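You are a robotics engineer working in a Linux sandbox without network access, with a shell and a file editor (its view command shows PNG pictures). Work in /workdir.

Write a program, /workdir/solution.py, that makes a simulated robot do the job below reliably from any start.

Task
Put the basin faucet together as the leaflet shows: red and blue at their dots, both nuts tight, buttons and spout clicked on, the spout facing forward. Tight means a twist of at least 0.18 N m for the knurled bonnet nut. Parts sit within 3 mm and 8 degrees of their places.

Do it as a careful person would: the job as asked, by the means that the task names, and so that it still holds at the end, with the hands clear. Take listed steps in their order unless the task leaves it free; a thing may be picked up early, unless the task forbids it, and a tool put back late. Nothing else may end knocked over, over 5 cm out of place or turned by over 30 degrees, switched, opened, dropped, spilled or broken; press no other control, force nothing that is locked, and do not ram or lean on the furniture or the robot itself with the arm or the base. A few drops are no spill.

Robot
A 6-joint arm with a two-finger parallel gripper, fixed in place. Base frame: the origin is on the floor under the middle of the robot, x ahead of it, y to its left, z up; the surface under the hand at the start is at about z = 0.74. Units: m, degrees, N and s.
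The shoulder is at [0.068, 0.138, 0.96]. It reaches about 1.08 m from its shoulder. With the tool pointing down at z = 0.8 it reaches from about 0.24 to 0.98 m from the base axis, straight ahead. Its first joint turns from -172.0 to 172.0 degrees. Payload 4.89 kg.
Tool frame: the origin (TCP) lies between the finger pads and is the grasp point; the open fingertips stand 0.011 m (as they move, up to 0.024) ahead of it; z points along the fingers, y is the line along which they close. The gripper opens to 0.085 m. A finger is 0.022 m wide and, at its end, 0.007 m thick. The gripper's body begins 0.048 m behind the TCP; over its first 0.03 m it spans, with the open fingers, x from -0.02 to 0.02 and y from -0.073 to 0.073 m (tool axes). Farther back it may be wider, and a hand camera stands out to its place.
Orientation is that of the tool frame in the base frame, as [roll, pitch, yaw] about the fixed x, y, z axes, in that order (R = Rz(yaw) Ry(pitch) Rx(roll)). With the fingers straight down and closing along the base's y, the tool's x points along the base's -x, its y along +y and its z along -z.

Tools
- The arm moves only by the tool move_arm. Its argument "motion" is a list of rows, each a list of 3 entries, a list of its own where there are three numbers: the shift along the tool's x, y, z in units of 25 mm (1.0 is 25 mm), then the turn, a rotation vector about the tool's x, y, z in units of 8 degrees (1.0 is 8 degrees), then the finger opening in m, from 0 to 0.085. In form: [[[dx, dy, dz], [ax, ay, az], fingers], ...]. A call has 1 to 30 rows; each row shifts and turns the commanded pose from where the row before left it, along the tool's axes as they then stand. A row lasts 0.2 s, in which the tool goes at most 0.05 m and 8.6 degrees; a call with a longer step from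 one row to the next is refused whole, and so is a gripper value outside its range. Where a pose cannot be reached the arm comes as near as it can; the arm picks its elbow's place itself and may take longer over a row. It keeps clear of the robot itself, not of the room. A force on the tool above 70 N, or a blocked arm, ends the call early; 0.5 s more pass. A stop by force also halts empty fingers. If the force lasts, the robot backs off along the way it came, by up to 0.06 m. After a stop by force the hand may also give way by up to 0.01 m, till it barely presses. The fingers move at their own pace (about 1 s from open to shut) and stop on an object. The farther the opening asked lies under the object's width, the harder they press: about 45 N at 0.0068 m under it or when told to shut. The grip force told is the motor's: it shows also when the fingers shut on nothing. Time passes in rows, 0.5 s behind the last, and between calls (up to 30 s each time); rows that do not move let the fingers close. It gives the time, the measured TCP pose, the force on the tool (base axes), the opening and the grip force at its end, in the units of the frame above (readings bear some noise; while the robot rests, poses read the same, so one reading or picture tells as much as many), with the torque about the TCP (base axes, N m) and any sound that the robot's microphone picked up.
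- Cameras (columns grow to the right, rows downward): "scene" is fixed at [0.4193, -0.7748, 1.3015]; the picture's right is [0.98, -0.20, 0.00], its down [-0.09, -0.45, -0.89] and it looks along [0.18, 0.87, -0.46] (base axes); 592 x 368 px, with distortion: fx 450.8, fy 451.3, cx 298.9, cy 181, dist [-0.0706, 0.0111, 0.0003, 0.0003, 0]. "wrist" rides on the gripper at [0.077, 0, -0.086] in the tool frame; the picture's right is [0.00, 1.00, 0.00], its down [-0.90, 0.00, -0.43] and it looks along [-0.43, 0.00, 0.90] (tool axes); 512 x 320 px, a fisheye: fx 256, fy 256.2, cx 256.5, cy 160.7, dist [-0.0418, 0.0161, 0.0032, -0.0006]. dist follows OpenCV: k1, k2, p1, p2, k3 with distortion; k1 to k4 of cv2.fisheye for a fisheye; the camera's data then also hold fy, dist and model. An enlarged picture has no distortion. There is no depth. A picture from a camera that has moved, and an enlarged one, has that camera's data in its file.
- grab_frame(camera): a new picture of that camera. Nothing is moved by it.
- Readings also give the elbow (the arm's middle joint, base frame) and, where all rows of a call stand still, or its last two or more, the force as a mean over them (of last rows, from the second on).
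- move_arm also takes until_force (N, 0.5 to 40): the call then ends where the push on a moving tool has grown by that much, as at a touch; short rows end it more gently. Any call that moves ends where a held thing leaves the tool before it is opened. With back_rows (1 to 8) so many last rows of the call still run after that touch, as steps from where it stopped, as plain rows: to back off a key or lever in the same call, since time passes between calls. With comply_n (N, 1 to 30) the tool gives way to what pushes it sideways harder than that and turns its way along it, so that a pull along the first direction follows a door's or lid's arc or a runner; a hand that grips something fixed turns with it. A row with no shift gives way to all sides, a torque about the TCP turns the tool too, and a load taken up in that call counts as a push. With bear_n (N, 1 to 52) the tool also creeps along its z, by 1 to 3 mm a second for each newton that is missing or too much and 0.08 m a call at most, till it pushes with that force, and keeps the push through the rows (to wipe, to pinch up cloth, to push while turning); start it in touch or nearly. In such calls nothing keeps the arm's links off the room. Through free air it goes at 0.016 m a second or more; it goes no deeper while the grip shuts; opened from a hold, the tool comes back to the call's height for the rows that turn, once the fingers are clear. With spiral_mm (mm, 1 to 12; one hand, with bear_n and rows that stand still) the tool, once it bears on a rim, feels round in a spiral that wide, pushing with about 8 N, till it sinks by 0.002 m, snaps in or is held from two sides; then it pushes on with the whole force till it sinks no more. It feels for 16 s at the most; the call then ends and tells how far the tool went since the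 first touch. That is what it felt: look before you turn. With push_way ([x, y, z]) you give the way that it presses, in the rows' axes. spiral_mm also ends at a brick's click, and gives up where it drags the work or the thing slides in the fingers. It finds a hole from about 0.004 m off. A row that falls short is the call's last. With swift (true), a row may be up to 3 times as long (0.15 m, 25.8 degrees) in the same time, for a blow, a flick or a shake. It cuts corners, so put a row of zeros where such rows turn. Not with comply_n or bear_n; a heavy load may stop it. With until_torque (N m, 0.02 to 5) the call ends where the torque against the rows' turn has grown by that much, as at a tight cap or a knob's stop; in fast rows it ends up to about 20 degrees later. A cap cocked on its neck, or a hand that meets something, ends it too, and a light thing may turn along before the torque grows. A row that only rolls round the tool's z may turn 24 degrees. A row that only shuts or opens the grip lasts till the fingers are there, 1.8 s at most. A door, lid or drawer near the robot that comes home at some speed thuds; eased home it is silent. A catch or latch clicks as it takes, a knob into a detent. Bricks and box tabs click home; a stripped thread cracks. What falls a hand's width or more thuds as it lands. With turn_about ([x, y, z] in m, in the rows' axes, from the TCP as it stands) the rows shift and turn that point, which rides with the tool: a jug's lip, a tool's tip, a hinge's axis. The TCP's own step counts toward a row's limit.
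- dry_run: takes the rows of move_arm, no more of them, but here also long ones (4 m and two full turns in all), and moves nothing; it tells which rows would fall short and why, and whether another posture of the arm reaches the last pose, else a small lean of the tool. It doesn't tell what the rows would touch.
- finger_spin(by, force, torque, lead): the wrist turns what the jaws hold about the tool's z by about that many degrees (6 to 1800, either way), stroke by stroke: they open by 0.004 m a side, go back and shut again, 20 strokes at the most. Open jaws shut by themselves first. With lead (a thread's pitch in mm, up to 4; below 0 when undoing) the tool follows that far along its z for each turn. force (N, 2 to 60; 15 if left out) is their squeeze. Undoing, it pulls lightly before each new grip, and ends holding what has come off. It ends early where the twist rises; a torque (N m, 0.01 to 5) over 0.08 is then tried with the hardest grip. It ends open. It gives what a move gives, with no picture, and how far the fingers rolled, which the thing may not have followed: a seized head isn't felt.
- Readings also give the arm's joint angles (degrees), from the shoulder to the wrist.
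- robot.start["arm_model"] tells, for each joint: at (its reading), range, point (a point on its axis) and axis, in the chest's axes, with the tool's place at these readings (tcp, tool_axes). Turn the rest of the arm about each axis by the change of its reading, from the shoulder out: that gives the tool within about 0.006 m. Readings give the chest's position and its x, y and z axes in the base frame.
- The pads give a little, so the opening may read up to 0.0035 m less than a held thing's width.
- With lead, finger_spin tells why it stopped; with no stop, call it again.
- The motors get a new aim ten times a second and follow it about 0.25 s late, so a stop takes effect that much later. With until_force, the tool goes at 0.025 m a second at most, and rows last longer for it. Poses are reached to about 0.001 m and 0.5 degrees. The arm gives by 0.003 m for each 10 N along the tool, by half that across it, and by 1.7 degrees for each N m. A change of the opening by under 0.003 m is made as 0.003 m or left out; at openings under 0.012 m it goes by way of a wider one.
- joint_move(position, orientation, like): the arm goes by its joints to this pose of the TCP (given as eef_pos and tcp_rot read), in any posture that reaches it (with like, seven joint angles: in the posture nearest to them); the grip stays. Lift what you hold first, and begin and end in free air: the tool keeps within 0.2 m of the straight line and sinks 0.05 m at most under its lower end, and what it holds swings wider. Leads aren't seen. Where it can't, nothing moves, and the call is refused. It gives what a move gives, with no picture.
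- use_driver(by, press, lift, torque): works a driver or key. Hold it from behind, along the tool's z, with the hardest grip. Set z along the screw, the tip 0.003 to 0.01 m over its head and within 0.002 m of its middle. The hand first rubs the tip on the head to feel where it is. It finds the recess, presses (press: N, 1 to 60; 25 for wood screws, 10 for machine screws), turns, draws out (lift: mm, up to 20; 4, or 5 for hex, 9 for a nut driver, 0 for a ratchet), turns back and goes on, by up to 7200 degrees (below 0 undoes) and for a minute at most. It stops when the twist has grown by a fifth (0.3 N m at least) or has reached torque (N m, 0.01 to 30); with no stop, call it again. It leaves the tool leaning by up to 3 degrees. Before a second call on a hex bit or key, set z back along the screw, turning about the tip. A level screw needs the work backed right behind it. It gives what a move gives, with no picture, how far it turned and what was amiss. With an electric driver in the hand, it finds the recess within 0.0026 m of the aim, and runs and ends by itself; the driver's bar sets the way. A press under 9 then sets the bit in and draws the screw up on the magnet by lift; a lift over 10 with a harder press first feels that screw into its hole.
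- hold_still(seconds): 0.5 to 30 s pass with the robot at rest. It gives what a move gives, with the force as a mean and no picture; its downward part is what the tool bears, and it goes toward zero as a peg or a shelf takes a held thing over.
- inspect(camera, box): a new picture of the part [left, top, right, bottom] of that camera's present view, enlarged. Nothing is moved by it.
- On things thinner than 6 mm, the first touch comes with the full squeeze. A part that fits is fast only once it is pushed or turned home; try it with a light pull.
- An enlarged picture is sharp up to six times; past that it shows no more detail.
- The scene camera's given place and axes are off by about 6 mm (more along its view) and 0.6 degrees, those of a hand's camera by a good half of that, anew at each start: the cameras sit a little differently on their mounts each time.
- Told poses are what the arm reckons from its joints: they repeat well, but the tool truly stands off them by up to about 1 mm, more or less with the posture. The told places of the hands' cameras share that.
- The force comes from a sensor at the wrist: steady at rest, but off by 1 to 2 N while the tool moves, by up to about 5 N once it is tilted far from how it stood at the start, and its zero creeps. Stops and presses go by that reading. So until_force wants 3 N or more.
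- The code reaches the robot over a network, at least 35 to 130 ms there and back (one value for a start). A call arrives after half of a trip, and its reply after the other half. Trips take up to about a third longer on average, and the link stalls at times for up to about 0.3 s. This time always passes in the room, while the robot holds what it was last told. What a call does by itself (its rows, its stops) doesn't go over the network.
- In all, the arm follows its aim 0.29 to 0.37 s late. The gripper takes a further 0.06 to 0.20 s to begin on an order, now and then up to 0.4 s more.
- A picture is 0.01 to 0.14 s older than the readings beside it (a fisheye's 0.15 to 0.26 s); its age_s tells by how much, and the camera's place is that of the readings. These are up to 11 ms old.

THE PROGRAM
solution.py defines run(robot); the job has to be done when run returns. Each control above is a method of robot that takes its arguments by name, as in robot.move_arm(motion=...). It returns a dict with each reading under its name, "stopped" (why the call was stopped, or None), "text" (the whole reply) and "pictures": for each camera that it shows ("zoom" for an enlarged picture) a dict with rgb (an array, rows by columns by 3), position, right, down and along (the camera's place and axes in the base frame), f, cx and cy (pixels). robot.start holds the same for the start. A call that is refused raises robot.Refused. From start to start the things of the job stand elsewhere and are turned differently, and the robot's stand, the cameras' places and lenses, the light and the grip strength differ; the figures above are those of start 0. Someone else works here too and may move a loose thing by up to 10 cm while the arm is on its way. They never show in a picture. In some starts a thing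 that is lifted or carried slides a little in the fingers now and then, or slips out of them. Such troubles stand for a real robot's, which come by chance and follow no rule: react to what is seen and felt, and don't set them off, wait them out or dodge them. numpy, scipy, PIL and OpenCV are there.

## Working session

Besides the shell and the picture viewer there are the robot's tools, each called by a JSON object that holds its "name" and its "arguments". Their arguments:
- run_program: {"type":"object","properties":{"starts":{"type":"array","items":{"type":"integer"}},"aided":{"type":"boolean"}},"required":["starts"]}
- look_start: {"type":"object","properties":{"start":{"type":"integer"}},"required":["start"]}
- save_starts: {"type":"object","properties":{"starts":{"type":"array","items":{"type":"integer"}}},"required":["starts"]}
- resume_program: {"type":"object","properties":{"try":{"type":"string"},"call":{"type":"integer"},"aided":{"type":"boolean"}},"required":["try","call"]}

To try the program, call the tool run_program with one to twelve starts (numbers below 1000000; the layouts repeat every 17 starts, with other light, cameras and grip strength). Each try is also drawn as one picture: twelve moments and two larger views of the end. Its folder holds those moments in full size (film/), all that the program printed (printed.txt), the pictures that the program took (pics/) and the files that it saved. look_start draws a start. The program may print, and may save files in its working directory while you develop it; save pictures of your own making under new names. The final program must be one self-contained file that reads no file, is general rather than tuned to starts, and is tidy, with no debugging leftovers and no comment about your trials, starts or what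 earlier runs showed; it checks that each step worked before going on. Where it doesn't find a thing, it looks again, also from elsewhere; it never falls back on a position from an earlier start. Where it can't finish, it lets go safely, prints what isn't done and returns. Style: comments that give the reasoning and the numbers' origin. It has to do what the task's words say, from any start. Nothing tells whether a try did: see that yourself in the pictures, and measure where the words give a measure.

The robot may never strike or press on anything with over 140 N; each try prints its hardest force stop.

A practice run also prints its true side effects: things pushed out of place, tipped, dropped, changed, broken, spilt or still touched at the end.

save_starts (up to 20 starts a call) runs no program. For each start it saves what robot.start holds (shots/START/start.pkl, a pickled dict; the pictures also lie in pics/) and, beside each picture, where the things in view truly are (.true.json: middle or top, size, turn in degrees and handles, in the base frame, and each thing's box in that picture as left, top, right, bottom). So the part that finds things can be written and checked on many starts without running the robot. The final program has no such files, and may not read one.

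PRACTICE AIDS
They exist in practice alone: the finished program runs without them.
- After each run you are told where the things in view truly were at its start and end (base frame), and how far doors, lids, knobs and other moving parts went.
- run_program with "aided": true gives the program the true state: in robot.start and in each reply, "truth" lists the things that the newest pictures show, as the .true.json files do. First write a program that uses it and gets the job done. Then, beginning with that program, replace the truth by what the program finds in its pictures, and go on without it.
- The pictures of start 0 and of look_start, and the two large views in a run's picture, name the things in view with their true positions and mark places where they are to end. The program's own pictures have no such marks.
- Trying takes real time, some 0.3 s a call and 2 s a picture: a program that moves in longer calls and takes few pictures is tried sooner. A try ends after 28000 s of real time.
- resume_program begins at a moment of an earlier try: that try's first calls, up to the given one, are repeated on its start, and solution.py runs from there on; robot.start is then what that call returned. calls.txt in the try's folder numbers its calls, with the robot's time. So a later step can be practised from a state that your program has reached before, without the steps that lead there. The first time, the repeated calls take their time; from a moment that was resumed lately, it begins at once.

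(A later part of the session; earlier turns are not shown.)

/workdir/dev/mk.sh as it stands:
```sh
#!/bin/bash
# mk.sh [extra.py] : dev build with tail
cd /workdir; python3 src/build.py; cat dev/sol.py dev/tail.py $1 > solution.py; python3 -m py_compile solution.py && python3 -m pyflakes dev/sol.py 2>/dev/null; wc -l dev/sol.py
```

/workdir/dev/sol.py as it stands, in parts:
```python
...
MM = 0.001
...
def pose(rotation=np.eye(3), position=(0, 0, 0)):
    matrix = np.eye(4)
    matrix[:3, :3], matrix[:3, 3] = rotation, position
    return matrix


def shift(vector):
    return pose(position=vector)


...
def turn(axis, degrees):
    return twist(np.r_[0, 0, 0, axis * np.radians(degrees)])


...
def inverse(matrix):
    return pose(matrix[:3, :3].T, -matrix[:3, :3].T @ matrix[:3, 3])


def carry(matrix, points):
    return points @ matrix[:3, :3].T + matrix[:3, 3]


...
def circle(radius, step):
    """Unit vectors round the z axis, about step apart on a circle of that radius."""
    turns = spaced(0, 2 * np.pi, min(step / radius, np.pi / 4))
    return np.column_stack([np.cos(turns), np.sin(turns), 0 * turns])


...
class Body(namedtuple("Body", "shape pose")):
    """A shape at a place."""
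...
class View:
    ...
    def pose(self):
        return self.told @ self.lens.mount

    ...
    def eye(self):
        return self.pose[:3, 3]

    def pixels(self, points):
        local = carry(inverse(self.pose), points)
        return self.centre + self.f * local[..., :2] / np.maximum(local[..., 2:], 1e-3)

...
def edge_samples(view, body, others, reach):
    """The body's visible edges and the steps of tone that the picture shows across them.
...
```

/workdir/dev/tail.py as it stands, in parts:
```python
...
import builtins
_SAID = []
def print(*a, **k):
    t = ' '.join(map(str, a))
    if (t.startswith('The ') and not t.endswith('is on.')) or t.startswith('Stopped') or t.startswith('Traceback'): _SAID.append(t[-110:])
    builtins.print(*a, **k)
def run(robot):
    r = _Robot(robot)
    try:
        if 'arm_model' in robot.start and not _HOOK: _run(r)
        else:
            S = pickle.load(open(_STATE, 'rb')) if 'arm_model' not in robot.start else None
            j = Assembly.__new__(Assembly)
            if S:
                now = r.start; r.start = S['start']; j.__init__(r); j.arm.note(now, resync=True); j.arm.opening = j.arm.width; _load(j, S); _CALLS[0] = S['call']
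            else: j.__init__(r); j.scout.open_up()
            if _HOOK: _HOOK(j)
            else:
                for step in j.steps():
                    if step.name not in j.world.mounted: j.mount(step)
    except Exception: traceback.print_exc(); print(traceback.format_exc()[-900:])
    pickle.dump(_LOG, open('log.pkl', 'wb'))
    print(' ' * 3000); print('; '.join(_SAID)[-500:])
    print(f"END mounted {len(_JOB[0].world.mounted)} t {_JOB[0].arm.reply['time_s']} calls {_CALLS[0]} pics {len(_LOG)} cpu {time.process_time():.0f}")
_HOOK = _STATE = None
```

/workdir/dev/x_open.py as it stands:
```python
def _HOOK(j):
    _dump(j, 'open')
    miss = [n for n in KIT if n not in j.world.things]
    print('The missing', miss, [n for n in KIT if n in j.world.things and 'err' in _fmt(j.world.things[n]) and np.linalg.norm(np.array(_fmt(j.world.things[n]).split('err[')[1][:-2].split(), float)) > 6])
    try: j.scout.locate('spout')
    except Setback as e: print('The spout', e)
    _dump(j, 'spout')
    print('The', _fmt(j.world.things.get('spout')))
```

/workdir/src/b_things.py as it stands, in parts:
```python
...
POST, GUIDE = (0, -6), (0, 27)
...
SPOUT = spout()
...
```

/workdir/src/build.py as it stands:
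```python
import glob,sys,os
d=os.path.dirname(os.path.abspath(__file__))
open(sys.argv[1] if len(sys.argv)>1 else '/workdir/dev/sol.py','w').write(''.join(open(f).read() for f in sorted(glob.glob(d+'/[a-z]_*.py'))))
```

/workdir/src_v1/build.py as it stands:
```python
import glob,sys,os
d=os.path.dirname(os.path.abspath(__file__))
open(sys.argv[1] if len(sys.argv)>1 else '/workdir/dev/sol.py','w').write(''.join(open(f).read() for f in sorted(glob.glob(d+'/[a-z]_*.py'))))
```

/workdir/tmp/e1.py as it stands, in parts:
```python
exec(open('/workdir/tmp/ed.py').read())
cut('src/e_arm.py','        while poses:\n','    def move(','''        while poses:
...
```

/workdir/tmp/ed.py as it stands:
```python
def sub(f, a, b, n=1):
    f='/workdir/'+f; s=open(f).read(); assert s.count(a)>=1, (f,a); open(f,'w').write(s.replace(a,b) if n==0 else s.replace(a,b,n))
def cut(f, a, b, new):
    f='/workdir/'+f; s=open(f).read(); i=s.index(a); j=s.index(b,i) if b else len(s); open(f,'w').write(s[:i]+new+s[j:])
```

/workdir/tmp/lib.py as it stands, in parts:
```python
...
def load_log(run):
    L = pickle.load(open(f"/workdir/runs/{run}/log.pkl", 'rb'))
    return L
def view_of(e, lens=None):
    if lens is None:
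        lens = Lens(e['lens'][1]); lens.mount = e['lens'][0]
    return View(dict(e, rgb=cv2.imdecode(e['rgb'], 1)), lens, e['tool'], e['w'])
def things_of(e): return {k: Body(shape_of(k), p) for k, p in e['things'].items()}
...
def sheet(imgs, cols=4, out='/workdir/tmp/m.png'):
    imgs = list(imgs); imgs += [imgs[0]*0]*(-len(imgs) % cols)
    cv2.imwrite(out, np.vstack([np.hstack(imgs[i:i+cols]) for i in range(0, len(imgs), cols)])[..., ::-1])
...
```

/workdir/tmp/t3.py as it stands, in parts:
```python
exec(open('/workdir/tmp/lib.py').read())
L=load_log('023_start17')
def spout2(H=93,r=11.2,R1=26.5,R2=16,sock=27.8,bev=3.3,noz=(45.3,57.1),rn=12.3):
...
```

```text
truly, at the start (base frame, m): red valve cartridge middle [0.918, 0.282, 0.77], turned -149.0 degrees; chrome valve cover middle [0.444, 0.539, 0.76], turned 67.0 degrees; cross handle middle [0.65, 0.619, 0.748], turned -123.0 degrees; blue valve cartridge middle [0.464, 0.643, 0.77], turned 105.0 degrees; chrome valve cover middle [0.907, 0.082, 0.76], turned 160.0 degrees; cross handle middle [0.785, 0.076, 0.748], turned -70.0 degrees; black spout seal middle [0.831, 0.299, 0.744], turned 72.0 degrees; drain lift rod middle [0.654, 0.474, 0.793], turned -41.0 degrees; knurled bonnet nut middle [0.424, 0.37, 0.748], turned -158.0 degrees; red index button middle [0.505, 0.45, 0.746], turned 41.0 degrees; knurled bonnet nut middle [0.957, -0.017, 0.748], turned -143.0 degrees; blue index button middle [1.101, 0.163, 0.746], turned 21.0 degrees; faucet spout middle [0.681, 0.434, 0.761], turned 172.0 degrees; spout rest middle [0.717, 0.417, 0.768], turned -41.0 degrees
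truly, at the end (base frame, m): red valve cartridge middle [0.918, 0.282, 0.77], turned -149.0 degrees; chrome valve cover middle [0.444, 0.539, 0.76], turned 67.0 degrees; cross handle middle [0.65, 0.619, 0.748], turned -123.0 degrees; blue valve cartridge middle [0.464, 0.643, 0.77], turned 105.0 degrees; cross handle middle [0.785, 0.076, 0.748], turned -70.0 degrees; black spout seal middle [0.831, 0.299, 0.744], turned 72.0 degrees; drain lift rod middle [0.654, 0.474, 0.793], turned -41.0 degrees; knurled bonnet nut middle [0.424, 0.37, 0.748], turned -158.0 degrees; red index button middle [0.505, 0.45, 0.746], turned 41.0 degrees; faucet spout middle [0.681, 0.434, 0.761], turned 172.0 degrees; spout rest middle [0.717, 0.417, 0.768], turned -41.0 degrees; leaflet middle [1.026, 0.437, 0.873], turned -30.0 degrees
                                                                                                                                                                                                                                                                                                                                                                                                                                                                                                                                                                                                                                                                                                                                                                                                                                                                                                                                                                                                                                                                                                                                                                                                                                                                                                                                                                                                                                                                                                                                                                                                                          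                                                                                                                                                                                                                                                                                                                                                                                                                                                                                                                                                                                                                                                                                                                                                                                                                                    
The missing [] []; The <spout [679.21 435.72  18.96] up0.09 yaw61 err[-0.7  1.1 -1.9]>
END mounted 0 t 176.7 calls 87 pics 29 cpu 50

start 176: the program ran to its end; ended at 185 s after 99 calls; force stops 0; side effects: none; picture: runs/024_start176/film.png
truly, at the start (base frame, m): red valve cartridge middle [0.282, 0.588, 0.77], turned -33.0 degrees; chrome valve cover middle [0.118, 0.458, 0.76], turned -55.0 degrees; cross handle middle [-0.105, 0.472, 0.748], turned -57.0 degrees; blue valve cartridge middle [0.093, 0.537, 0.77], turned -156.0 degrees; chrome valve cover middle [0.456, 0.506, 0.76], turned -142.0 degrees; cross handle middle [0.556, 0.827, 0.748], turned -169.0 degrees; black spout seal middle [0.291, 0.786, 0.744], turned 127.0 degrees; drain lift rod middle [0.066, 0.853, 0.793], turned -2.0 degrees; knurled bonnet nut middle [-0.016, 0.67, 0.748], turned -13.0 degrees; red index button middle [0.003, 0.778, 0.746], turned 2.0 degrees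; knurled bonnet nut middle [0.589, 0.621, 0.748], turned -134.0 degrees; blue index button middle [0.498, 0.772, 0.746], turned -123.0 degrees; faucet spout middle [0.119, 0.838, 0.764], turned -3.0 degrees; spout rest middle [0.151, 0.854, 0.768], turned 1.0 degrees
truly, at the end (base frame, m): red valve cartridge middle [0.282, 0.588, 0.77], turned -33.0 degrees; chrome valve cover middle [0.118, 0.458, 0.76], turned -55.0 degrees; cross handle middle [-0.105, 0.472, 0.748], turned -57.0 degrees; blue valve cartridge middle [0.093, 0.537, 0.77], turned -156.0 degrees; chrome valve cover middle [0.456, 0.506, 0.76], turned -142.0 degrees; cross handle middle [0.556, 0.827, 0.748], turned -169.0 degrees; black spout seal middle [0.291, 0.786, 0.744], turned 127.0 degrees; drain lift rod middle [0.066, 0.853, 0.793], turned -2.0 degrees; knurled bonnet nut middle [-0.016, 0.67, 0.748], turned -13.0 degrees; red index button middle [0.003, 0.778, 0.746], turned 2.0 degrees; knurled bonnet nut middle [0.589, 0.621, 0.748], turned -134.0 degrees; blue index button middle [0.498, 0.772, 0.746], turned -123.0 degrees; faucet spout middle [0.119, 0.838, 0.764], turned -3.0 degrees; spout rest middle [0.151, 0.854, 0.768], turned 1.0 degrees; leaflet middle [0.491, 1.021, 0.873], turned -2.0 degrees
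                                                                                                                                                                                                                                                                                                                                                                                                                                                                                                                                                                                                                                                                                                                                                                                                                                                                                                                                                                                                                                                                                                                                                                                                                                                                                                                                                                                                                                                                                                                                                                                                                                                                                                                                                                                                                                                                                                                                                                                                                                                                                                                                                                                                                                                                                                                                                                                                                                                             
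The missing [] []; The <spout [121.24 840.05  21.48] up0.43 yaw-69 err[ 1.2  1.6 -2. ]>
END mounted 0 t 184.7 calls 99 pics 33 cpu 55

start 177: the program ran to its end; ended at 180 s after 93 calls; force stops 0; side effects: none; picture: runs/024_start177/film.png
truly, at the start (base frame, m): red valve cartridge middle [0.831, 0.28, 0.77], turned 151.0 degrees; chrome valve cover middle [0.167, 0.562, 0.76], turned 113.0 degrees; cross handle middle [0.395, 0.731, 0.748], turned -45.0 degrees; blue valve cartridge middle [0.413, 0.584, 0.77], turned -140.0 degrees; chrome valve cover middle [0.809, 0.16, 0.76], turned 43.0 degrees; cross handle middle [0.732, 0.469, 0.748], turned -40.0 degrees; black spout seal middle [0.881, 0.327, 0.744], turned 98.0 degrees; drain lift rod middle [0.506, 0.62, 0.793], turned -17.0 degrees; knurled bonnet nut middle [0.385, 0.523, 0.748], turned 30.0 degrees; red index button middle [0.463, 0.532, 0.746], turned 126.0 degrees; knurled bonnet nut middle [0.942, 0.391, 0.748], turned 57.0 degrees; blue index button middle [0.829, 0.394, 0.746], turned -141.0 degrees; faucet spout middle [0.66, 0.55, 0.753], turned -44.0 degrees
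truly, at the end (base frame, m): red valve cartridge middle [0.831, 0.28, 0.77], turned 151.0 degrees; chrome valve cover middle [0.167, 0.562, 0.76], turned 113.0 degrees; cross handle middle [0.395, 0.731, 0.748], turned -45.0 degrees; blue valve cartridge middle [0.413, 0.584, 0.77], turned -140.0 degrees; chrome valve cover middle [0.809, 0.16, 0.76], turned 43.0 degrees; cross handle middle [0.732, 0.469, 0.748], turned -40.0 degrees; black spout seal middle [0.881, 0.327, 0.744], turned 98.0 degrees; drain lift rod middle [0.506, 0.62, 0.793], turned -17.0 degrees; knurled bonnet nut middle [0.385, 0.523, 0.748], turned 30.0 degrees; red index button middle [0.463, 0.532, 0.746], turned 126.0 degrees; knurled bonnet nut middle [0.942, 0.391, 0.748], turned 57.0 degrees; blue index button middle [0.829, 0.394, 0.746], turned -141.0 degrees; faucet spout middle [0.66, 0.55, 0.753], turned -44.0 degrees; spout rest middle [0.586, 0.596, 0.768], turned -17.0 degrees; leaflet middle [1.004, 0.584, 0.873], turned -35.0 degrees
                                                                                                                                                                                                                                                                                                                                                                                                                                                                                                                                                                                                                                                                                                                                                                                                                                                                                                                                                                                                                                                                                                                                                                                                                                                                                                                                                                                                           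                                                                                                                                                                                                                                                                                                                                                                                                                                                                                                                                                                                                                                                                                                                                                                                                                                                                                                                                                                                                                                  
The missing [] ['spout', 'lift rod']; The <spout [659.66 552.38  15.78] up-0.08 yaw48 err[0.5 1.5 2.7]>
END mounted 0 t 180.1 calls 93 pics 31 cpu 90

start 178: the program ran to its end; ended at 184 s after 91 calls; force stops 0; side effects: none; picture: runs/024_start178/film.png
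truly, at the start (base frame, m): red valve cartridge middle [0.511, 0.659, 0.77], turned -120.0 degrees; chrome valve cover middle [0.147, 0.669, 0.76], turned -174.0 degrees; cross handle middle [0.185, 0.832, 0.748], turned 28.0 degrees; blue valve cartridge middle [0.15, 0.604, 0.77], turned -75.0 degrees; chrome valve cover middle [0.609, 0.436, 0.76], turned 71.0 degrees; cross handle middle [0.729, 0.672, 0.748], turned -9.0 degrees; black spout seal middle [0.557, 0.736, 0.744], turned -165.0 degrees; drain lift rod middle [0.248, 0.743, 0.793], turned 1.0 degrees; knurled bonnet nut middle [0.127, 0.393, 0.748], turned -39.0 degrees; red index button middle [0.223, 0.506, 0.746], turned -76.0 degrees; knurled bonnet nut middle [0.68, 0.579, 0.748], turned -96.0 degrees; blue index button middle [0.635, 0.684, 0.746], turned -12.0 degrees; faucet spout middle [0.36, 0.695, 0.76], turned -78.0 degrees
truly, at the end (base frame, m): red valve cartridge middle [0.511, 0.659, 0.77], turned -120.0 degrees; chrome valve cover middle [0.147, 0.669, 0.76], turned -174.0 degrees; cross handle middle [0.185, 0.832, 0.748], turned 28.0 degrees; blue valve cartridge middle [0.15, 0.604, 0.77], turned -75.0 degrees; chrome valve cover middle [0.609, 0.436, 0.76], turned 71.0 degrees; cross handle middle [0.729, 0.672, 0.748], turned -9.0 degrees; black spout seal middle [0.557, 0.736, 0.744], turned -165.0 degrees; drain lift rod middle [0.248, 0.743, 0.793], turned 1.0 degrees; knurled bonnet nut middle [0.127, 0.393, 0.748], turned -39.0 degrees; red index button middle [0.223, 0.506, 0.746], turned -76.0 degrees; knurled bonnet nut middle [0.68, 0.579, 0.748], turned -96.0 degrees; blue index button middle [0.635, 0.684, 0.746], turned -12.0 degrees; faucet spout middle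 [0.36, 0.695, 0.76], turned -78.0 degrees; spout rest middle [0.332, 0.745, 0.768], turned 1.0 degrees; leaflet middle [0.528, 0.921, 0.873], turned -2.0 degrees
                                                                                                                                                                                                                                                                                                                                                                                                                                                                                                                                                                                                                                                                                                                                                                                                                                                                                                                                                                                                                                                                                                                                                                                                                                                                                                                                                                                                                                                                                                                                                                                                                                                                                                                                                                                                                                                                                                                                                                                                                                                                                                                                                                                                                                                                                                                             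                                                                                                                                
The missing [] []; The <spout [359.53 696.71  18.43] up-0.24 yaw13 err[-0.2  0.5 -1.9]>
END mounted 0 t 184.0 calls 91 pics 30 cpu 54
```

```bash
cd /workdir; cat > tmp/e2.py <<'E'
exec(open('/workdir/tmp/ed.py').read())
sub('dev/tail.py',"    builtins.print(*a, **k)\n","    _OUT.write(t + '\\n'); _OUT.flush()\n")
sub('dev/tail.py',"_SAID = []\n","_SAID = []; _OUT = open('trace.txt', 'w')\n")
sub('dev/tail.py',"    print(' ' * 3000); print('; '.join(_SAID)[-500:])\n    print(f\"END","    builtins.print('; '.join(_SAID)[-600:])\n    builtins.print(f\"END")
E
python3 tmp/e2.py; dev/mk.sh dev/x_open.py; tail -22 dev/tail.py | head -8; ls runs/024_start170
```

```text
1835 dev/sol.py
    t = ' '.join(map(str, a))
    if (t.startswith('The ') and not t.endswith('is on.')) or t.startswith('Stopped') or t.startswith('Traceback'): _SAID.append(t[-110:])
    _OUT.write(t + '\n'); _OUT.flush()
def run(robot):
    r = _Robot(robot)
    try:
        if 'arm_model' in robot.start and not _HOOK: _run(r)
        else:
calls.txt
film
film.png
log.pkl
pics
printed.txt
solution.py
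state_open.pkl
state_spout.pkl
```

{"name": "run_program", "arguments": {"starts": [179,180,181,182,183,184,185,186], "aided": true}}

```text
start 179: the program ran to its end; ended at 385 s after 205 calls; force stops 0; side effects: none; picture: runs/025_start179/film.png
truly, at the start (base frame, m): red valve cartridge middle [0.284, 0.563, 0.77], turned -164.0 degrees; chrome valve cover middle [-0.06, 0.652, 0.76], turned -138.0 degrees; cross handle middle [-0.037, 0.897, 0.748], turned 157.0 degrees; blue valve cartridge middle [0.08, 0.625, 0.77], turned 141.0 degrees; chrome valve cover middle [0.638, 0.775, 0.76], turned 37.0 degrees; cross handle middle [0.528, 0.574, 0.748], turned 142.0 degrees; black spout seal middle [0.059, 0.735, 0.744], turned -149.0 degrees; drain lift rod middle [0.05, 0.803, 0.793], turned 7.0 degrees; knurled bonnet nut middle [-0.045, 0.543, 0.748], turned 24.0 degrees; red index button middle [0.119, 0.723, 0.746], turned 32.0 degrees; knurled bonnet nut middle [0.594, 0.672, 0.748], turned -96.0 degrees; blue index button middle [0.536, 0.794, 0.746], turned 100.0 degrees; faucet spout middle [0.232, 0.804, 0.759], turned -20.0 degrees
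truly, at the end (base frame, m): red valve cartridge middle [0.284, 0.563, 0.77], turned -164.0 degrees; chrome valve cover middle [-0.06, 0.652, 0.76], turned -138.0 degrees; cross handle middle [-0.037, 0.897, 0.748], turned 157.0 degrees; blue valve cartridge middle [0.08, 0.625, 0.77], turned 141.0 degrees; chrome valve cover middle [0.638, 0.775, 0.76], turned 37.0 degrees; cross handle middle [0.528, 0.574, 0.748], turned 142.0 degrees; black spout seal middle [0.059, 0.735, 0.744], turned -149.0 degrees; drain lift rod middle [0.05, 0.803, 0.793], turned 7.0 degrees; knurled bonnet nut middle [-0.045, 0.543, 0.748], turned 24.0 degrees; red index button middle [0.119, 0.723, 0.746], turned 32.0 degrees; knurled bonnet nut middle [0.594, 0.672, 0.748], turned -96.0 degrees; blue index button middle [0.536, 0.794, 0.746], turned 100.0 degrees; faucet spout middle [0.232, 0.804, 0.759], turned -20.0 degrees; spout rest middle [0.134, 0.813, 0.768], turned 7.0 degrees; leaflet middle [0.412, 1.031, 0.873], turned 4.0 degrees
The missing [] []; The <spout [231.43 803.37  15.81] up-0.09 yaw129 err[ 0.4  0.1 -3.3]>
END mounted 0 t 384.7 calls 205 pics 68 cpu 107

start 180: the program ran to its end; ended at 237 s after 122 calls; force stops 0; side effects: none; picture: runs/025_start180/film.png
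truly, at the start (base frame, m): red valve cartridge middle [0.272, 0.477, 0.77], turned 15.0 degrees; chrome valve cover middle [-0.236, 0.678, 0.76], turned -47.0 degrees; cross handle middle [0.022, 0.417, 0.748], turned 27.0 degrees; blue valve cartridge middle [0.311, 0.58, 0.77], turned 58.0 degrees; chrome valve cover middle [0.613, 0.834, 0.76], turned 9.0 degrees; cross handle middle [0.312, 0.725, 0.748], turned -83.0 degrees; black spout seal middle [0.406, 0.494, 0.744], turned -82.0 degrees; drain lift rod middle [0.007, 0.773, 0.793], turned 15.0 degrees; knurled bonnet nut middle [-0.141, 0.582, 0.748], turned -18.0 degrees; red index button middle [0.014, 0.589, 0.746], turned -3.0 degrees; knurled bonnet nut middle [0.598, 0.6, 0.748], turned 82.0 degrees; blue index button middle [0.45, 0.552, 0.746], turned -12.0 degrees; faucet spout middle [0.099, 0.717, 0.753], turned 98.0 degrees; spout rest middle [0.088, 0.794, 0.768], turned 15.0 degrees
truly, at the end (base frame, m): red valve cartridge middle [0.272, 0.477, 0.77], turned 15.0 degrees; chrome valve cover middle [-0.236, 0.678, 0.76], turned -47.0 degrees; cross handle middle [0.022, 0.417, 0.748], turned 27.0 degrees; blue valve cartridge middle [0.311, 0.58, 0.77], turned 58.0 degrees; chrome valve cover middle [0.613, 0.834, 0.76], turned 9.0 degrees; cross handle middle [0.312, 0.725, 0.748], turned -83.0 degrees; black spout seal middle [0.406, 0.494, 0.744], turned -82.0 degrees; drain lift rod middle [0.007, 0.773, 0.793], turned 15.0 degrees; knurled bonnet nut middle [-0.141, 0.582, 0.748], turned -18.0 degrees; red index button middle [0.014, 0.589, 0.746], turned -3.0 degrees; knurled bonnet nut middle [0.598, 0.6, 0.748], turned 82.0 degrees; blue index button middle [0.45, 0.552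, 0.746], turned -12.0 degrees; faucet spout middle [0.099, 0.717, 0.753], turned 98.0 degrees; spout rest middle [0.088, 0.794, 0.768], turned 15.0 degrees; leaflet middle [0.256, 0.995, 0.873], turned 13.0 degrees
The missing [] []; The <spout [100.78 720.26  11.41] up-0.06 yaw-172 err[ 2.   2.  -1.7]>
END mounted 0 t 237.0 calls 122 pics 40 cpu 70

start 181: the program ran to its end; ended at 179 s after 94 calls; force stops 0; side effects: none; picture: runs/025_start181/film.png
truly, at the start (base frame, m): red valve cartridge middle [0.609, 0.511, 0.77], turned 6.0 degrees; chrome valve cover middle [-0.078, 0.658, 0.76], turned 100.0 degrees; cross handle middle [-0.147, 0.559, 0.748], turned 92.0 degrees; blue valve cartridge middle [0.039, 0.677, 0.77], turned 106.0 degrees; chrome valve cover middle [0.756, 0.693, 0.76], turned 6.0 degrees; cross handle middle [0.607, 0.712, 0.748], turned 70.0 degrees; black spout seal middle [0.459, 0.855, 0.744], turned 80.0 degrees; drain lift rod middle [0.084, 0.846, 0.793], turned -3.0 degrees; knurled bonnet nut middle [0.121, 0.611, 0.748], turned 59.0 degrees; red index button middle [0.088, 0.767, 0.746], turned 1.0 degrees; knurled bonnet nut middle [0.546, 0.578, 0.748], turned 132.0 degrees; blue index button middle [0.491, 0.772, 0.746], turned -138.0 degrees; faucet spout middle [0.062, 0.936, 0.753], turned -109.0 degrees
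truly, at the end (base frame, m): red valve cartridge middle [0.609, 0.511, 0.77], turned 6.0 degrees; chrome valve cover middle [-0.078, 0.658, 0.76], turned 100.0 degrees; cross handle middle [-0.147, 0.559, 0.748], turned 92.0 degrees; blue valve cartridge middle [0.039, 0.677, 0.77], turned 106.0 degrees; chrome valve cover middle [0.756, 0.693, 0.76], turned 6.0 degrees; cross handle middle [0.607, 0.712, 0.748], turned 70.0 degrees; black spout seal middle [0.459, 0.855, 0.744], turned 80.0 degrees; drain lift rod middle [0.084, 0.846, 0.793], turned -3.0 degrees; knurled bonnet nut middle [0.121, 0.611, 0.748], turned 59.0 degrees; red index button middle [0.088, 0.767, 0.746], turned 1.0 degrees; knurled bonnet nut middle [0.546, 0.578, 0.748], turned 132.0 degrees; blue index button middle [0.491, 0.772, 0.746], turned -138.0 degrees; faucet spout middle [0.062, 0.936, 0.753], turned -109.0 degrees; spout rest middle [0.168, 0.842, 0.768], turned -2.0 degrees; leaflet middle [0.514, 1.068, 0.873], turned 3.0 degrees
The missing [] []; The <spout [ 61.5  939.37  10.7 ] up-0.03 yaw-20 err[-1.   2.2 -2.3]>
END mounted 0 t 178.8 calls 94 pics 31 cpu 49

start 182: the program ran to its end; ended at 178 s after 90 calls; force stops 0; side effects: none; picture: runs/025_start182/film.png
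truly, at the start (base frame, m): red valve cartridge middle [0.531, 0.654, 0.77], turned -174.0 degrees; chrome valve cover middle [0.048, 0.485, 0.76], turned -62.0 degrees; cross handle middle [0.073, 0.617, 0.748], turned 165.0 degrees; blue valve cartridge middle [0.194, 0.549, 0.77], turned -105.0 degrees; chrome valve cover middle [0.63, 0.69, 0.76], turned -134.0 degrees; cross handle middle [0.723, 0.678, 0.748], turned -143.0 degrees; black spout seal middle [0.645, 0.388, 0.744], turned -7.0 degrees; drain lift rod middle [0.216, 0.714, 0.793], turned 7.0 degrees; knurled bonnet nut middle [0.188, 0.435, 0.748], turned -150.0 degrees; red index button middle [0.198, 0.491, 0.746], turned 149.0 degrees; knurled bonnet nut middle [0.808, 0.546, 0.748], turned 164.0 degrees; blue index button middle [0.643, 0.535, 0.746], turned -4.0 degrees; faucet spout middle [0.262, 0.666, 0.796], turned 30.0 degrees; spout rest middle [0.301, 0.723, 0.768], turned 6.0 degrees
truly, at the end (base frame, m): red valve cartridge middle [0.531, 0.654, 0.77], turned -174.0 degrees; chrome valve cover middle [0.048, 0.485, 0.76], turned -62.0 degrees; cross handle middle [0.073, 0.617, 0.748], turned 165.0 degrees; blue valve cartridge middle [0.194, 0.549, 0.77], turned -105.0 degrees; chrome valve cover middle [0.63, 0.69, 0.76], turned -134.0 degrees; cross handle middle [0.723, 0.678, 0.748], turned -143.0 degrees; black spout seal middle [0.645, 0.388, 0.744], turned -7.0 degrees; drain lift rod middle [0.216, 0.714, 0.793], turned 7.0 degrees; knurled bonnet nut middle [0.188, 0.435, 0.748], turned -150.0 degrees; red index button middle [0.198, 0.491, 0.746], turned 149.0 degrees; knurled bonnet nut middle [0.808, 0.546, 0.748], turned 164.0 degrees; blue index button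 middle [0.643, 0.535, 0.746], turned -4.0 degrees; faucet spout middle [0.262, 0.666, 0.796], turned 30.0 degrees; spout rest middle [0.301, 0.723, 0.768], turned 6.0 degrees; leaflet middle [0.545, 0.898, 0.873], turned -7.0 degrees
The missing [] []; The <spout [262.05 665.53  56.59] up-0.88 yaw117 err[-0.3 -0.1 -0.5]>
END mounted 0 t 177.6 calls 90 pics 30 cpu 46

start 183: the program ran to its end; ended at 173 s after 90 calls; force stops 0; side effects: none; picture: runs/025_start183/film.png
truly, at the start (base frame, m): red valve cartridge middle [0.557, 0.372, 0.77], turned 71.0 degrees; chrome valve cover middle [-0.058, 0.61, 0.76], turned 91.0 degrees; cross handle middle [0.064, 0.765, 0.748], turned -97.0 degrees; blue valve cartridge middle [0.358, 0.405, 0.77], turned 134.0 degrees; chrome valve cover middle [0.835, 0.579, 0.76], turned 167.0 degrees; cross handle middle [0.702, 0.246, 0.748], turned 64.0 degrees; black spout seal middle [0.789, 0.475, 0.744], turned -74.0 degrees; drain lift rod middle [0.243, 0.66, 0.793], turned -4.0 degrees; knurled bonnet nut middle [0.224, 0.361, 0.748], turned -160.0 degrees; red index button middle [0.274, 0.75, 0.746], turned 11.0 degrees; knurled bonnet nut middle [0.72, 0.384, 0.748], turned 125.0 degrees; blue index button middle [0.587, 0.643, 0.746], turned 132.0 degrees; faucet spout middle [0.341, 0.678, 0.776], turned 158.0 degrees
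truly, at the end (base frame, m): red valve cartridge middle [0.557, 0.372, 0.77], turned 71.0 degrees; chrome valve cover middle [-0.058, 0.61, 0.76], turned 91.0 degrees; cross handle middle [0.064, 0.765, 0.748], turned -97.0 degrees; blue valve cartridge middle [0.358, 0.405, 0.77], turned 134.0 degrees; chrome valve cover middle [0.835, 0.579, 0.76], turned 167.0 degrees; cross handle middle [0.702, 0.246, 0.748], turned 64.0 degrees; black spout seal middle [0.789, 0.475, 0.744], turned -74.0 degrees; drain lift rod middle [0.243, 0.66, 0.793], turned -4.0 degrees; knurled bonnet nut middle [0.224, 0.361, 0.748], turned -160.0 degrees; red index button middle [0.274, 0.75, 0.746], turned 11.0 degrees; knurled bonnet nut middle [0.72, 0.384, 0.748], turned 125.0 degrees; blue index button middle [0.587, 0.643, 0.746], turned 132.0 degrees; faucet spout middle [0.341, 0.678, 0.776], turned 158.0 degrees; spout rest middle [0.327, 0.654, 0.768], turned -4.0 degrees; leaflet middle [0.682, 0.775, 0.873], turned -13.0 degrees
The missing [] []; The <spout [340.2  677.11  33.48] up0.69 yaw88 err[ 0.  -0.5 -1.6]>
END mounted 0 t 173.3 calls 90 pics 30 cpu 50

start 184: the program ran to its end; ended at 318 s after 161 calls; force stops 0; side effects: none; picture: runs/025_start184/film.png
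truly, at the start (base frame, m): red valve cartridge middle [0.603, 0.422, 0.77], turned -66.0 degrees; chrome valve cover middle [0.566, 0.187, 0.76], turned 59.0 degrees; cross handle middle [0.59, 0.589, 0.748], turned -37.0 degrees; blue valve cartridge middle [0.58, 0.672, 0.77], turned 154.0 degrees; chrome valve cover middle [0.863, -0.025, 0.76], turned 166.0 degrees; cross handle middle [1.054, 0.109, 0.748], turned 79.0 degrees; black spout seal middle [0.823, 0.054, 0.744], turned -26.0 degrees; drain lift rod middle [0.612, 0.514, 0.793], turned -43.0 degrees; knurled bonnet nut middle [0.429, 0.396, 0.748], turned 77.0 degrees; red index button middle [0.393, 0.527, 0.746], turned -29.0 degrees; knurled bonnet nut middle [0.857, 0.286, 0.748], turned -154.0 degrees; blue index button middle [0.817, 0.205, 0.746], turned 114.0 degrees; faucet spout middle [0.72, 0.4, 0.757], turned -96.0 degrees
truly, at the end (base frame, m): red valve cartridge middle [0.603, 0.422, 0.77], turned -66.0 degrees; chrome valve cover middle [0.566, 0.187, 0.76], turned 59.0 degrees; cross handle middle [0.59, 0.589, 0.748], turned -37.0 degrees; blue valve cartridge middle [0.58, 0.672, 0.77], turned 154.0 degrees; chrome valve cover middle [0.863, -0.025, 0.76], turned 166.0 degrees; cross handle middle [1.054, 0.109, 0.748], turned 79.0 degrees; black spout seal middle [0.823, 0.054, 0.744], turned -26.0 degrees; drain lift rod middle [0.612, 0.514, 0.793], turned -43.0 degrees; knurled bonnet nut middle [0.429, 0.396, 0.748], turned 77.0 degrees; red index button middle [0.393, 0.527, 0.746], turned -29.0 degrees; knurled bonnet nut middle [0.857, 0.286, 0.748], turned -154.0 degrees; blue index button middle [0.817, 0.205, 0.746], turned 114.0 degrees; faucet spout middle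 [0.72, 0.4, 0.757], turned -96.0 degrees; spout rest middle [0.673, 0.456, 0.768], turned -43.0 degrees; leaflet middle [1.021, 0.468, 0.873], turned -42.0 degrees
The missing [] []; The <spout [718.88 400.91  15.59] up-0.09 yaw44 err[-0.3 -0.  -1.5]>
END mounted 0 t 317.6 calls 161 pics 53 cpu 77

start 185: the program ran to its end; ended at 171 s after 91 calls; force stops 0; side effects: none; picture: runs/025_start185/film.png
truly, at the start (base frame, m): red valve cartridge middle [0.937, 0.239, 0.77], turned -41.0 degrees; chrome valve cover middle [0.397, 0.398, 0.76], turned 50.0 degrees; cross handle middle [0.408, 0.585, 0.748], turned 15.0 degrees; blue valve cartridge middle [0.307, 0.604, 0.77], turned 16.0 degrees; chrome valve cover middle [0.883, 0.317, 0.76], turned 110.0 degrees; cross handle middle [0.692, 0.089, 0.748], turned -167.0 degrees; black spout seal middle [0.5, 0.563, 0.744], turned -119.0 degrees; drain lift rod middle [0.603, 0.511, 0.793], turned -36.0 degrees; knurled bonnet nut middle [0.377, 0.276, 0.748], turned -81.0 degrees; red index button middle [0.488, 0.436, 0.746], turned -101.0 degrees; knurled bonnet nut middle [0.872, 0.075, 0.748], turned 150.0 degrees; blue index button middle [0.87, 0.252, 0.746], turned 47.0 degrees; faucet spout middle [0.696, 0.57, 0.758], turned 16.0 degrees
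truly, at the end (base frame, m): red valve cartridge middle [0.937, 0.239, 0.77], turned -41.0 degrees; chrome valve cover middle [0.397, 0.398, 0.76], turned 50.0 degrees; cross handle middle [0.408, 0.585, 0.748], turned 15.0 degrees; blue valve cartridge middle [0.307, 0.604, 0.77], turned 16.0 degrees; chrome valve cover middle [0.883, 0.317, 0.76], turned 110.0 degrees; cross handle middle [0.692, 0.089, 0.748], turned -167.0 degrees; black spout seal middle [0.5, 0.563, 0.744], turned -119.0 degrees; drain lift rod middle [0.603, 0.511, 0.793], turned -36.0 degrees; knurled bonnet nut middle [0.377, 0.276, 0.748], turned -81.0 degrees; red index button middle [0.488, 0.436, 0.746], turned -101.0 degrees; knurled bonnet nut middle [0.872, 0.075, 0.748], turned 150.0 degrees; blue index button middle [0.87, 0.252, 0.746], turned 47.0 degrees; faucet spout middle [0.696, 0.57, 0.758], turned 16.0 degrees; spout rest middle [0.671, 0.461, 0.768], turned -36.0 degrees; leaflet middle [1.025, 0.446, 0.873], turned -36.0 degrees
The missing [] []; The <spout [695.06 568.92  15.7 ] up-0.19 yaw107 err[ 0.2 -0.8 -2.5]>
END mounted 0 t 170.6 calls 91 pics 30 cpu 46

start 186: the program ran to its end; ended at 181 s after 93 calls; force stops 0; side effects: none; picture: runs/025_start186/film.png
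truly, at the start (base frame, m): red valve cartridge middle [0.858, 0.47, 0.77], turned 137.0 degrees; chrome valve cover middle [0.343, 0.4, 0.76], turned -154.0 degrees; cross handle middle [0.186, 0.595, 0.748], turned 6.0 degrees; blue valve cartridge middle [0.559, 0.681, 0.77], turned -113.0 degrees; chrome valve cover middle [0.861, 0.185, 0.76], turned 57.0 degrees; cross handle middle [0.836, 0.405, 0.748], turned -131.0 degrees; black spout seal middle [0.74, 0.487, 0.744], turned 60.0 degrees; drain lift rod middle [0.507, 0.613, 0.793], turned -34.0 degrees; knurled bonnet nut middle [0.303, 0.561, 0.748], turned 10.0 degrees; red index button middle [0.511, 0.528, 0.746], turned -137.0 degrees; knurled bonnet nut middle [0.809, 0.26, 0.748], turned 172.0 degrees; blue index button middle [0.915, 0.406, 0.746], turned -170.0 degrees; faucet spout middle [0.61, 0.515, 0.768], turned -117.0 degrees
truly, at the end (base frame, m): red valve cartridge middle [0.858, 0.47, 0.77], turned 137.0 degrees; chrome valve cover middle [0.343, 0.4, 0.76], turned -154.0 degrees; cross handle middle [0.186, 0.595, 0.748], turned 6.0 degrees; blue valve cartridge middle [0.559, 0.681, 0.77], turned -113.0 degrees; chrome valve cover middle [0.861, 0.185, 0.76], turned 57.0 degrees; cross handle middle [0.836, 0.405, 0.748], turned -131.0 degrees; black spout seal middle [0.74, 0.487, 0.744], turned 60.0 degrees; drain lift rod middle [0.507, 0.613, 0.793], turned -34.0 degrees; knurled bonnet nut middle [0.303, 0.561, 0.748], turned 10.0 degrees; red index button middle [0.511, 0.528, 0.746], turned -137.0 degrees; knurled bonnet nut middle [0.809, 0.26, 0.748], turned 172.0 degrees; blue index button middle [0.915, 0.406, 0.746], turned -170.0 degrees; faucet spout middle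 [0.61, 0.515, 0.768], turned -117.0 degrees; spout rest middle [0.577, 0.566, 0.768], turned -34.0 degrees; leaflet middle [0.934, 0.576, 0.873], turned -33.0 degrees
The missing [] []; The <spout [609.76 516.85  26.91] up-0.28 yaw7 err[-0.1  0.7 -1.5]>
END mounted 0 t 180.8 calls 93 pics 31 cpu 55
```

```bash
cd /workdir; for s in 179 180 184; do echo == $s; grep -v "^ *$" runs/025_start$s/trace.txt | grep -v "search:.* -> 0\.[6-9]" | cut -c1-150 | head -32; done; grep "spout\|rod" runs/024_start177/printed.txt | cut -c1-150
```

```text
== 179
  25.2 #21 p7  base_guess: -> (0.775,<base [266.12 687.56  30.  ] up1.00 yaw9>) 
  99.6 #66 p22  base_guess: -> (0.841,<base [267.12 686.06  30.  ] up1.00 yaw7>) 
 144.5 #88 p29 find_base: ->  [266.57 677.69   6.91] mount [ 0.04 -2.62 10.44  9.32  1.82  5.87]
 203.0 #121 p40 search:cold nut,0.6 -> 0.59 
 203.0 #121 p40 search:hot cartridge,0.6 -> 0 
 203.0 #121 p40 search:hot button,0.6 -> 0.595 
 203.0 #121 p40  find_spout: -> (0.71,<spout [231.13 802.99  15.62] up-0.07 yaw130 err[ 0.1 -0.2 -3.5]>) 
 203.0 #121 p40 search:cold nut,0.31 -> 0.59 <nut [-43.89 542.91   7.7 ] up1.00 yaw0 err[ 1.1 -0.1 -0.3]>
 203.0 #121 p40 search:hot cartridge,0.31 -> 0 
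 203.0 #121 p40 search:hot button,0.31 -> 0.595 <button [120.03 722.62   5.4 ] up1.00 yaw-0 err[ 1.  -0.4 -0.6]>
 255.1 #136 p45 search:hot cartridge,0.6 -> 0.554 
 255.1 #136 p45 search:hot cartridge,0.31 -> 0.554 <cartridge [-33.52 570.71  10.88] up-0.13 yaw33 err[-113.5  -54.3  -19.1]>
            fit refit (0.0295,<cartridge [-34.12 570.88  11.63] up-0.24 yaw24 err[-114.1  -54.1  -18.4]>)
 277.1 #142 p47 confirm:hot cartridge -> False <cartridge [-33.52 570.71  10.88] up-0.13 yaw33 err[-113.5  -54.3  -19.1]>
 328.6 #181 p60 search:hot cartridge,0.6 -> 0.47 
 328.6 #181 p60 search:hot cartridge,0.31 -> 0.47 <cartridge [284.95 561.91  30.  ] up1.00 yaw27 err[ 1.  -1.1 -0. ]>
            fit refit (0.77,<cartridge [284.28 561.93  30.  ] up1.00 yaw103 err[ 0.3 -1.1 -0. ]>)
 358.0 #187 p62 confirm:hot cartridge -> True <cartridge [284.28 561.93  30.  ] up1.00 yaw103 err[ 0.3 -1.1 -0. ]>
The missing [] []
            fit refit (0.697,<spout [231.43 803.37  15.81] up-0.09 yaw129 err[ 0.4  0.1 -3.3]>)
 384.7 #205 p68 confirm:spout -> True <spout [231.43 803.37  15.81] up-0.09 yaw129 err[ 0.4  0.1 -3.3]>
The <spout [231.43 803.37  15.81] up-0.09 yaw129 err[ 0.4  0.1 -3.3]>
== 180
  23.0 #21 p7  base_guess: -> (0.823,<base [227.41 623.7   30.  ] up1.00 yaw12>) 
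  68.4 #43 p14 find_base: ->  [225.16 622.34  11.3 ] mount [ 1.59 -2.14 -2.15 -2.62  3.28 -2.23]
 126.9 #77 p25 search:hot cartridge,0.6 -> 0 
 126.9 #77 p25 search:cold cartridge,0.6 -> 0.445 
 126.9 #77 p25  find_spout: -> (0.663,<spout [ 99.91 720.    11.19] up-0.03 yaw-172 err[ 1.1  1.8 -1.9]>) 
 126.9 #77 p25 search:hot cartridge,0.31 -> 0 
 126.9 #77 p25 search:cold cartridge,0.31 -> 0.445 <cartridge [310.6 579.5  30. ] up1.00 yaw33 err[-0.4 -0.5 -0. ]>
 180.3 #92 p30 search:hot cartridge,0.6 -> 0.514 
 180.3 #92 p30 search:hot cartridge,0.31 -> 0.514 <cartridge [272.54 476.81  30.  ] up1.00 yaw16 err[ 0.5 -0.2 -0. ]>
            fit refit (0.767,<cartridge [272.25 475.67  30.  ] up1.00 yaw12 err[ 0.3 -1.3 -0. ]>)
 200.2 #98 p32 confirm:hot cartridge -> True <cartridge [272.25 475.67  30.  ] up1.00 yaw12 err[ 0.3 -1.3 -0. ]>
            fit refit (0.793,<cartridge [310.6  578.94  30.  ] up1.00 yaw61 err[-0.4 -1.1 -0. ]>)
 208.8 #104 p34 confirm:cold cartridge -> True <cartridge [310.6  578.94  30.  ] up1.00 yaw61 err[-0.4 -1.1 -0. ]>
The missing [] []
            fit refit (0.639,<spout [100.78 720.26  11.41] up-0.06 yaw-172 err[ 2.   2.  -1.7]>)
 237.0 #122 p40 confirm:spout -> True <spout [100.78 720.26  11.41] up-0.06 yaw-172 err[ 2.   2.  -1.7]>
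The <spout [100.78 720.26  11.41] up-0.06 yaw-172 err[ 2.   2.  -1.7]>
== 184
  29.1 #21 p7  base_guess: -> (0.813,<base [637.17 320.65  30.  ] up1.00 yaw-35>) 
  69.3 #42 p14 find_base: ->  [642.62 320.37 -36.57] mount [-3.48  0.86  3.72 -5.18  3.43 -3.12]
 130.3 #75 p25 search:cold cover,0.6 -> 0.421 
 130.3 #75 p25 search:hot cartridge,0.6 -> 0.595 
 130.3 #75 p25  find_spout: -> (0.704,<spout [719.   401.27  14.56] up-0.10 yaw44 err[-0.2  0.3 -2.6]>) 
 130.3 #75 p25 search:cold cover,0.31 -> 0.322 <cover [1182.43 -130.33   20.1 ] up1.00 yaw-0 err[ 319.4 -105.3    0.1]>
 130.3 #75 p25 search:hot cartridge,0.31 -> 0.595 <cartridge [602.58 420.83  30.  ] up1.00 yaw27 err[-0.4 -1.2 -0. ]>
            fit refit (0.115,<cover [1182.01 -130.05   20.1 ] up1.00 yaw-0 err[ 319.  -105.1    0.1]>)
            fit refit (0.15,<cover [1197.24 -160.16   20.1 ] up1.00 yaw-0 err[ 334.2 -135.2    0.1]>)
            fit refit (0.219,<cover [1211.56 -117.11   23.  ] up0.02 yaw87 err[348.6 -92.1   3. ]>)
            fit refit (0.152,<cover [1201.61 -159.93   20.1 ] up-1.00 yaw0 err[ 338.6 -134.9    0.1]>)
 180.3 #82 p27 confirm:cold cover -> False <cover [1182.43 -130.33   20.1 ] up1.00 yaw-0 err[ 319.4 -105.3    0.1]>
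 207.2 #98 p32 search:cold cover,0.6 -> 0.286 
 207.2 #98 p32 search:cold cover,0.31 -> 0.286 
            fit refit (0.753,<cover [863.12 -25.84  20.1 ] up1.00 yaw0 err[ 0.1 -0.8  0.1]>)
 288.8 #143 p47 confirm:cold cover -> True <cover [863.12 -25.84  20.1 ] up1.00 yaw0 err[ 0.1 -0.8  0.1]>
The missing [] []
            fit refit (0.649,<spout [718.88 400.91  15.59] up-0.09 yaw44 err[-0.3 -0.  -1.5]>)
 317.6 #161 p53 confirm:spout -> True <spout [718.88 400.91  15.59] up-0.09 yaw44 err[-0.3 -0.  -1.5]>
The <spout [718.88 400.91  15.59] up-0.09 yaw44 err[-0.3 -0.  -1.5]>
 123.8 #75 p25 search:lift rod,0.6 -> 0.593 
 123.8 #75 p25  find_spout: -> (0.634,<spout [663.48 553.82   9.16] up-0.00 yaw47 err[ 4.4  2.9 -3.8]>) 
 123.8 #75 p25 search:spout,0.31 -> 0.634 <spout [663.48 553.82   9.16] up-0.00 yaw47 err[ 4.4  2.9 -3.8]>
 123.8 #75 p25 search:lift rod,0.31 -> 0.593 <rod [510.33 624.15  51.68] up1.00 yaw-18 err[ 4.3  4.1 -1.3]>
The missing [] ['spout', 'lift rod']
            fit refit (0.52,<spout [661.78 554.28  12.7 ] up-0.03 yaw48 err[ 2.7  3.4 -0.3]>)
 180.1 #93 p31  find_spout: -> (0.568,<spout [659.66 552.38  15.78] up-0.08 yaw48 err[0.5 1.5 2.7]>) 
 180.1 #93 p31 confirm:spout -> True <spout [659.66 552.38  15.78] up-0.08 yaw48 err[0.5 1.5 2.7]>
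The <spout [659.66 552.38  15.78] up-0.08 yaw48 err[0.5 1.5 2.7]>
The missing [] ['spout', 'lift rod']; The <spout [659.66 552.38  15.78] up-0.08 yaw48 err[0.5 1.5 2.7]>
```

```bash
cd /workdir; cat > tmp/t5.py <<'E'
exec(open('/workdir/tmp/lib.py').read())
from scipy.optimize import minimize
from scipy.interpolate import splprep, splev
L=load_log('023_start17')
base=things_of(L[126])['base']
seat=base.pose@shift(np.r_[POST,43]*MM)@turn(Z,-90)
# unwrap the tube: for each view show the image projected on the spout's mid plane (x,z)
ims=[]
for i in (125,126,128,130,131):
    e=L[i]; v=view_of(e); img=cv2.imdecode(e['rgb'],1)
    xs=np.arange(-30,130,0.2); zs=np.arange(125,-5,-0.2)
    P=np.stack(np.meshgrid(xs,[0],zs,indexing='ij'),-1)[:,0].swapaxes(0,1)*MM
    px=np.float32(v.pixels(carry(seat,P)))
    im=cv2.remap(img,px,None,cv2.INTER_CUBIC)
    im=np.uint8(np.clip((im.astype(float)-20)*1.5,0,255))
    for x in range(-20,130,10): im[:,int((x+30)*5)][::6]=(255,255,0)
    for z in range(0,125,10): im[int((125-z)*5)-1][::6]=(255,255,0)
    p=edge_samples(v,Body(SPOUT,seat),[],1e-3)[0]; eye=carry(inverse(seat),v.eye); q=carry(inverse(seat),p); q=eye+(q-eye)*(eye[1]/(eye[1]-q[:,1]))[:,None]
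    for x,_,z in q/MM: cv2.circle(im,(int((x+30)*5),int((125-z)*5)),1,(255,0,255),-1)
    ims.append(im)
sheet(ims[:1]+ims[1:2]+ims[3:],2)
E
python3 tmp/t5.py
```

```text
(no output)
```

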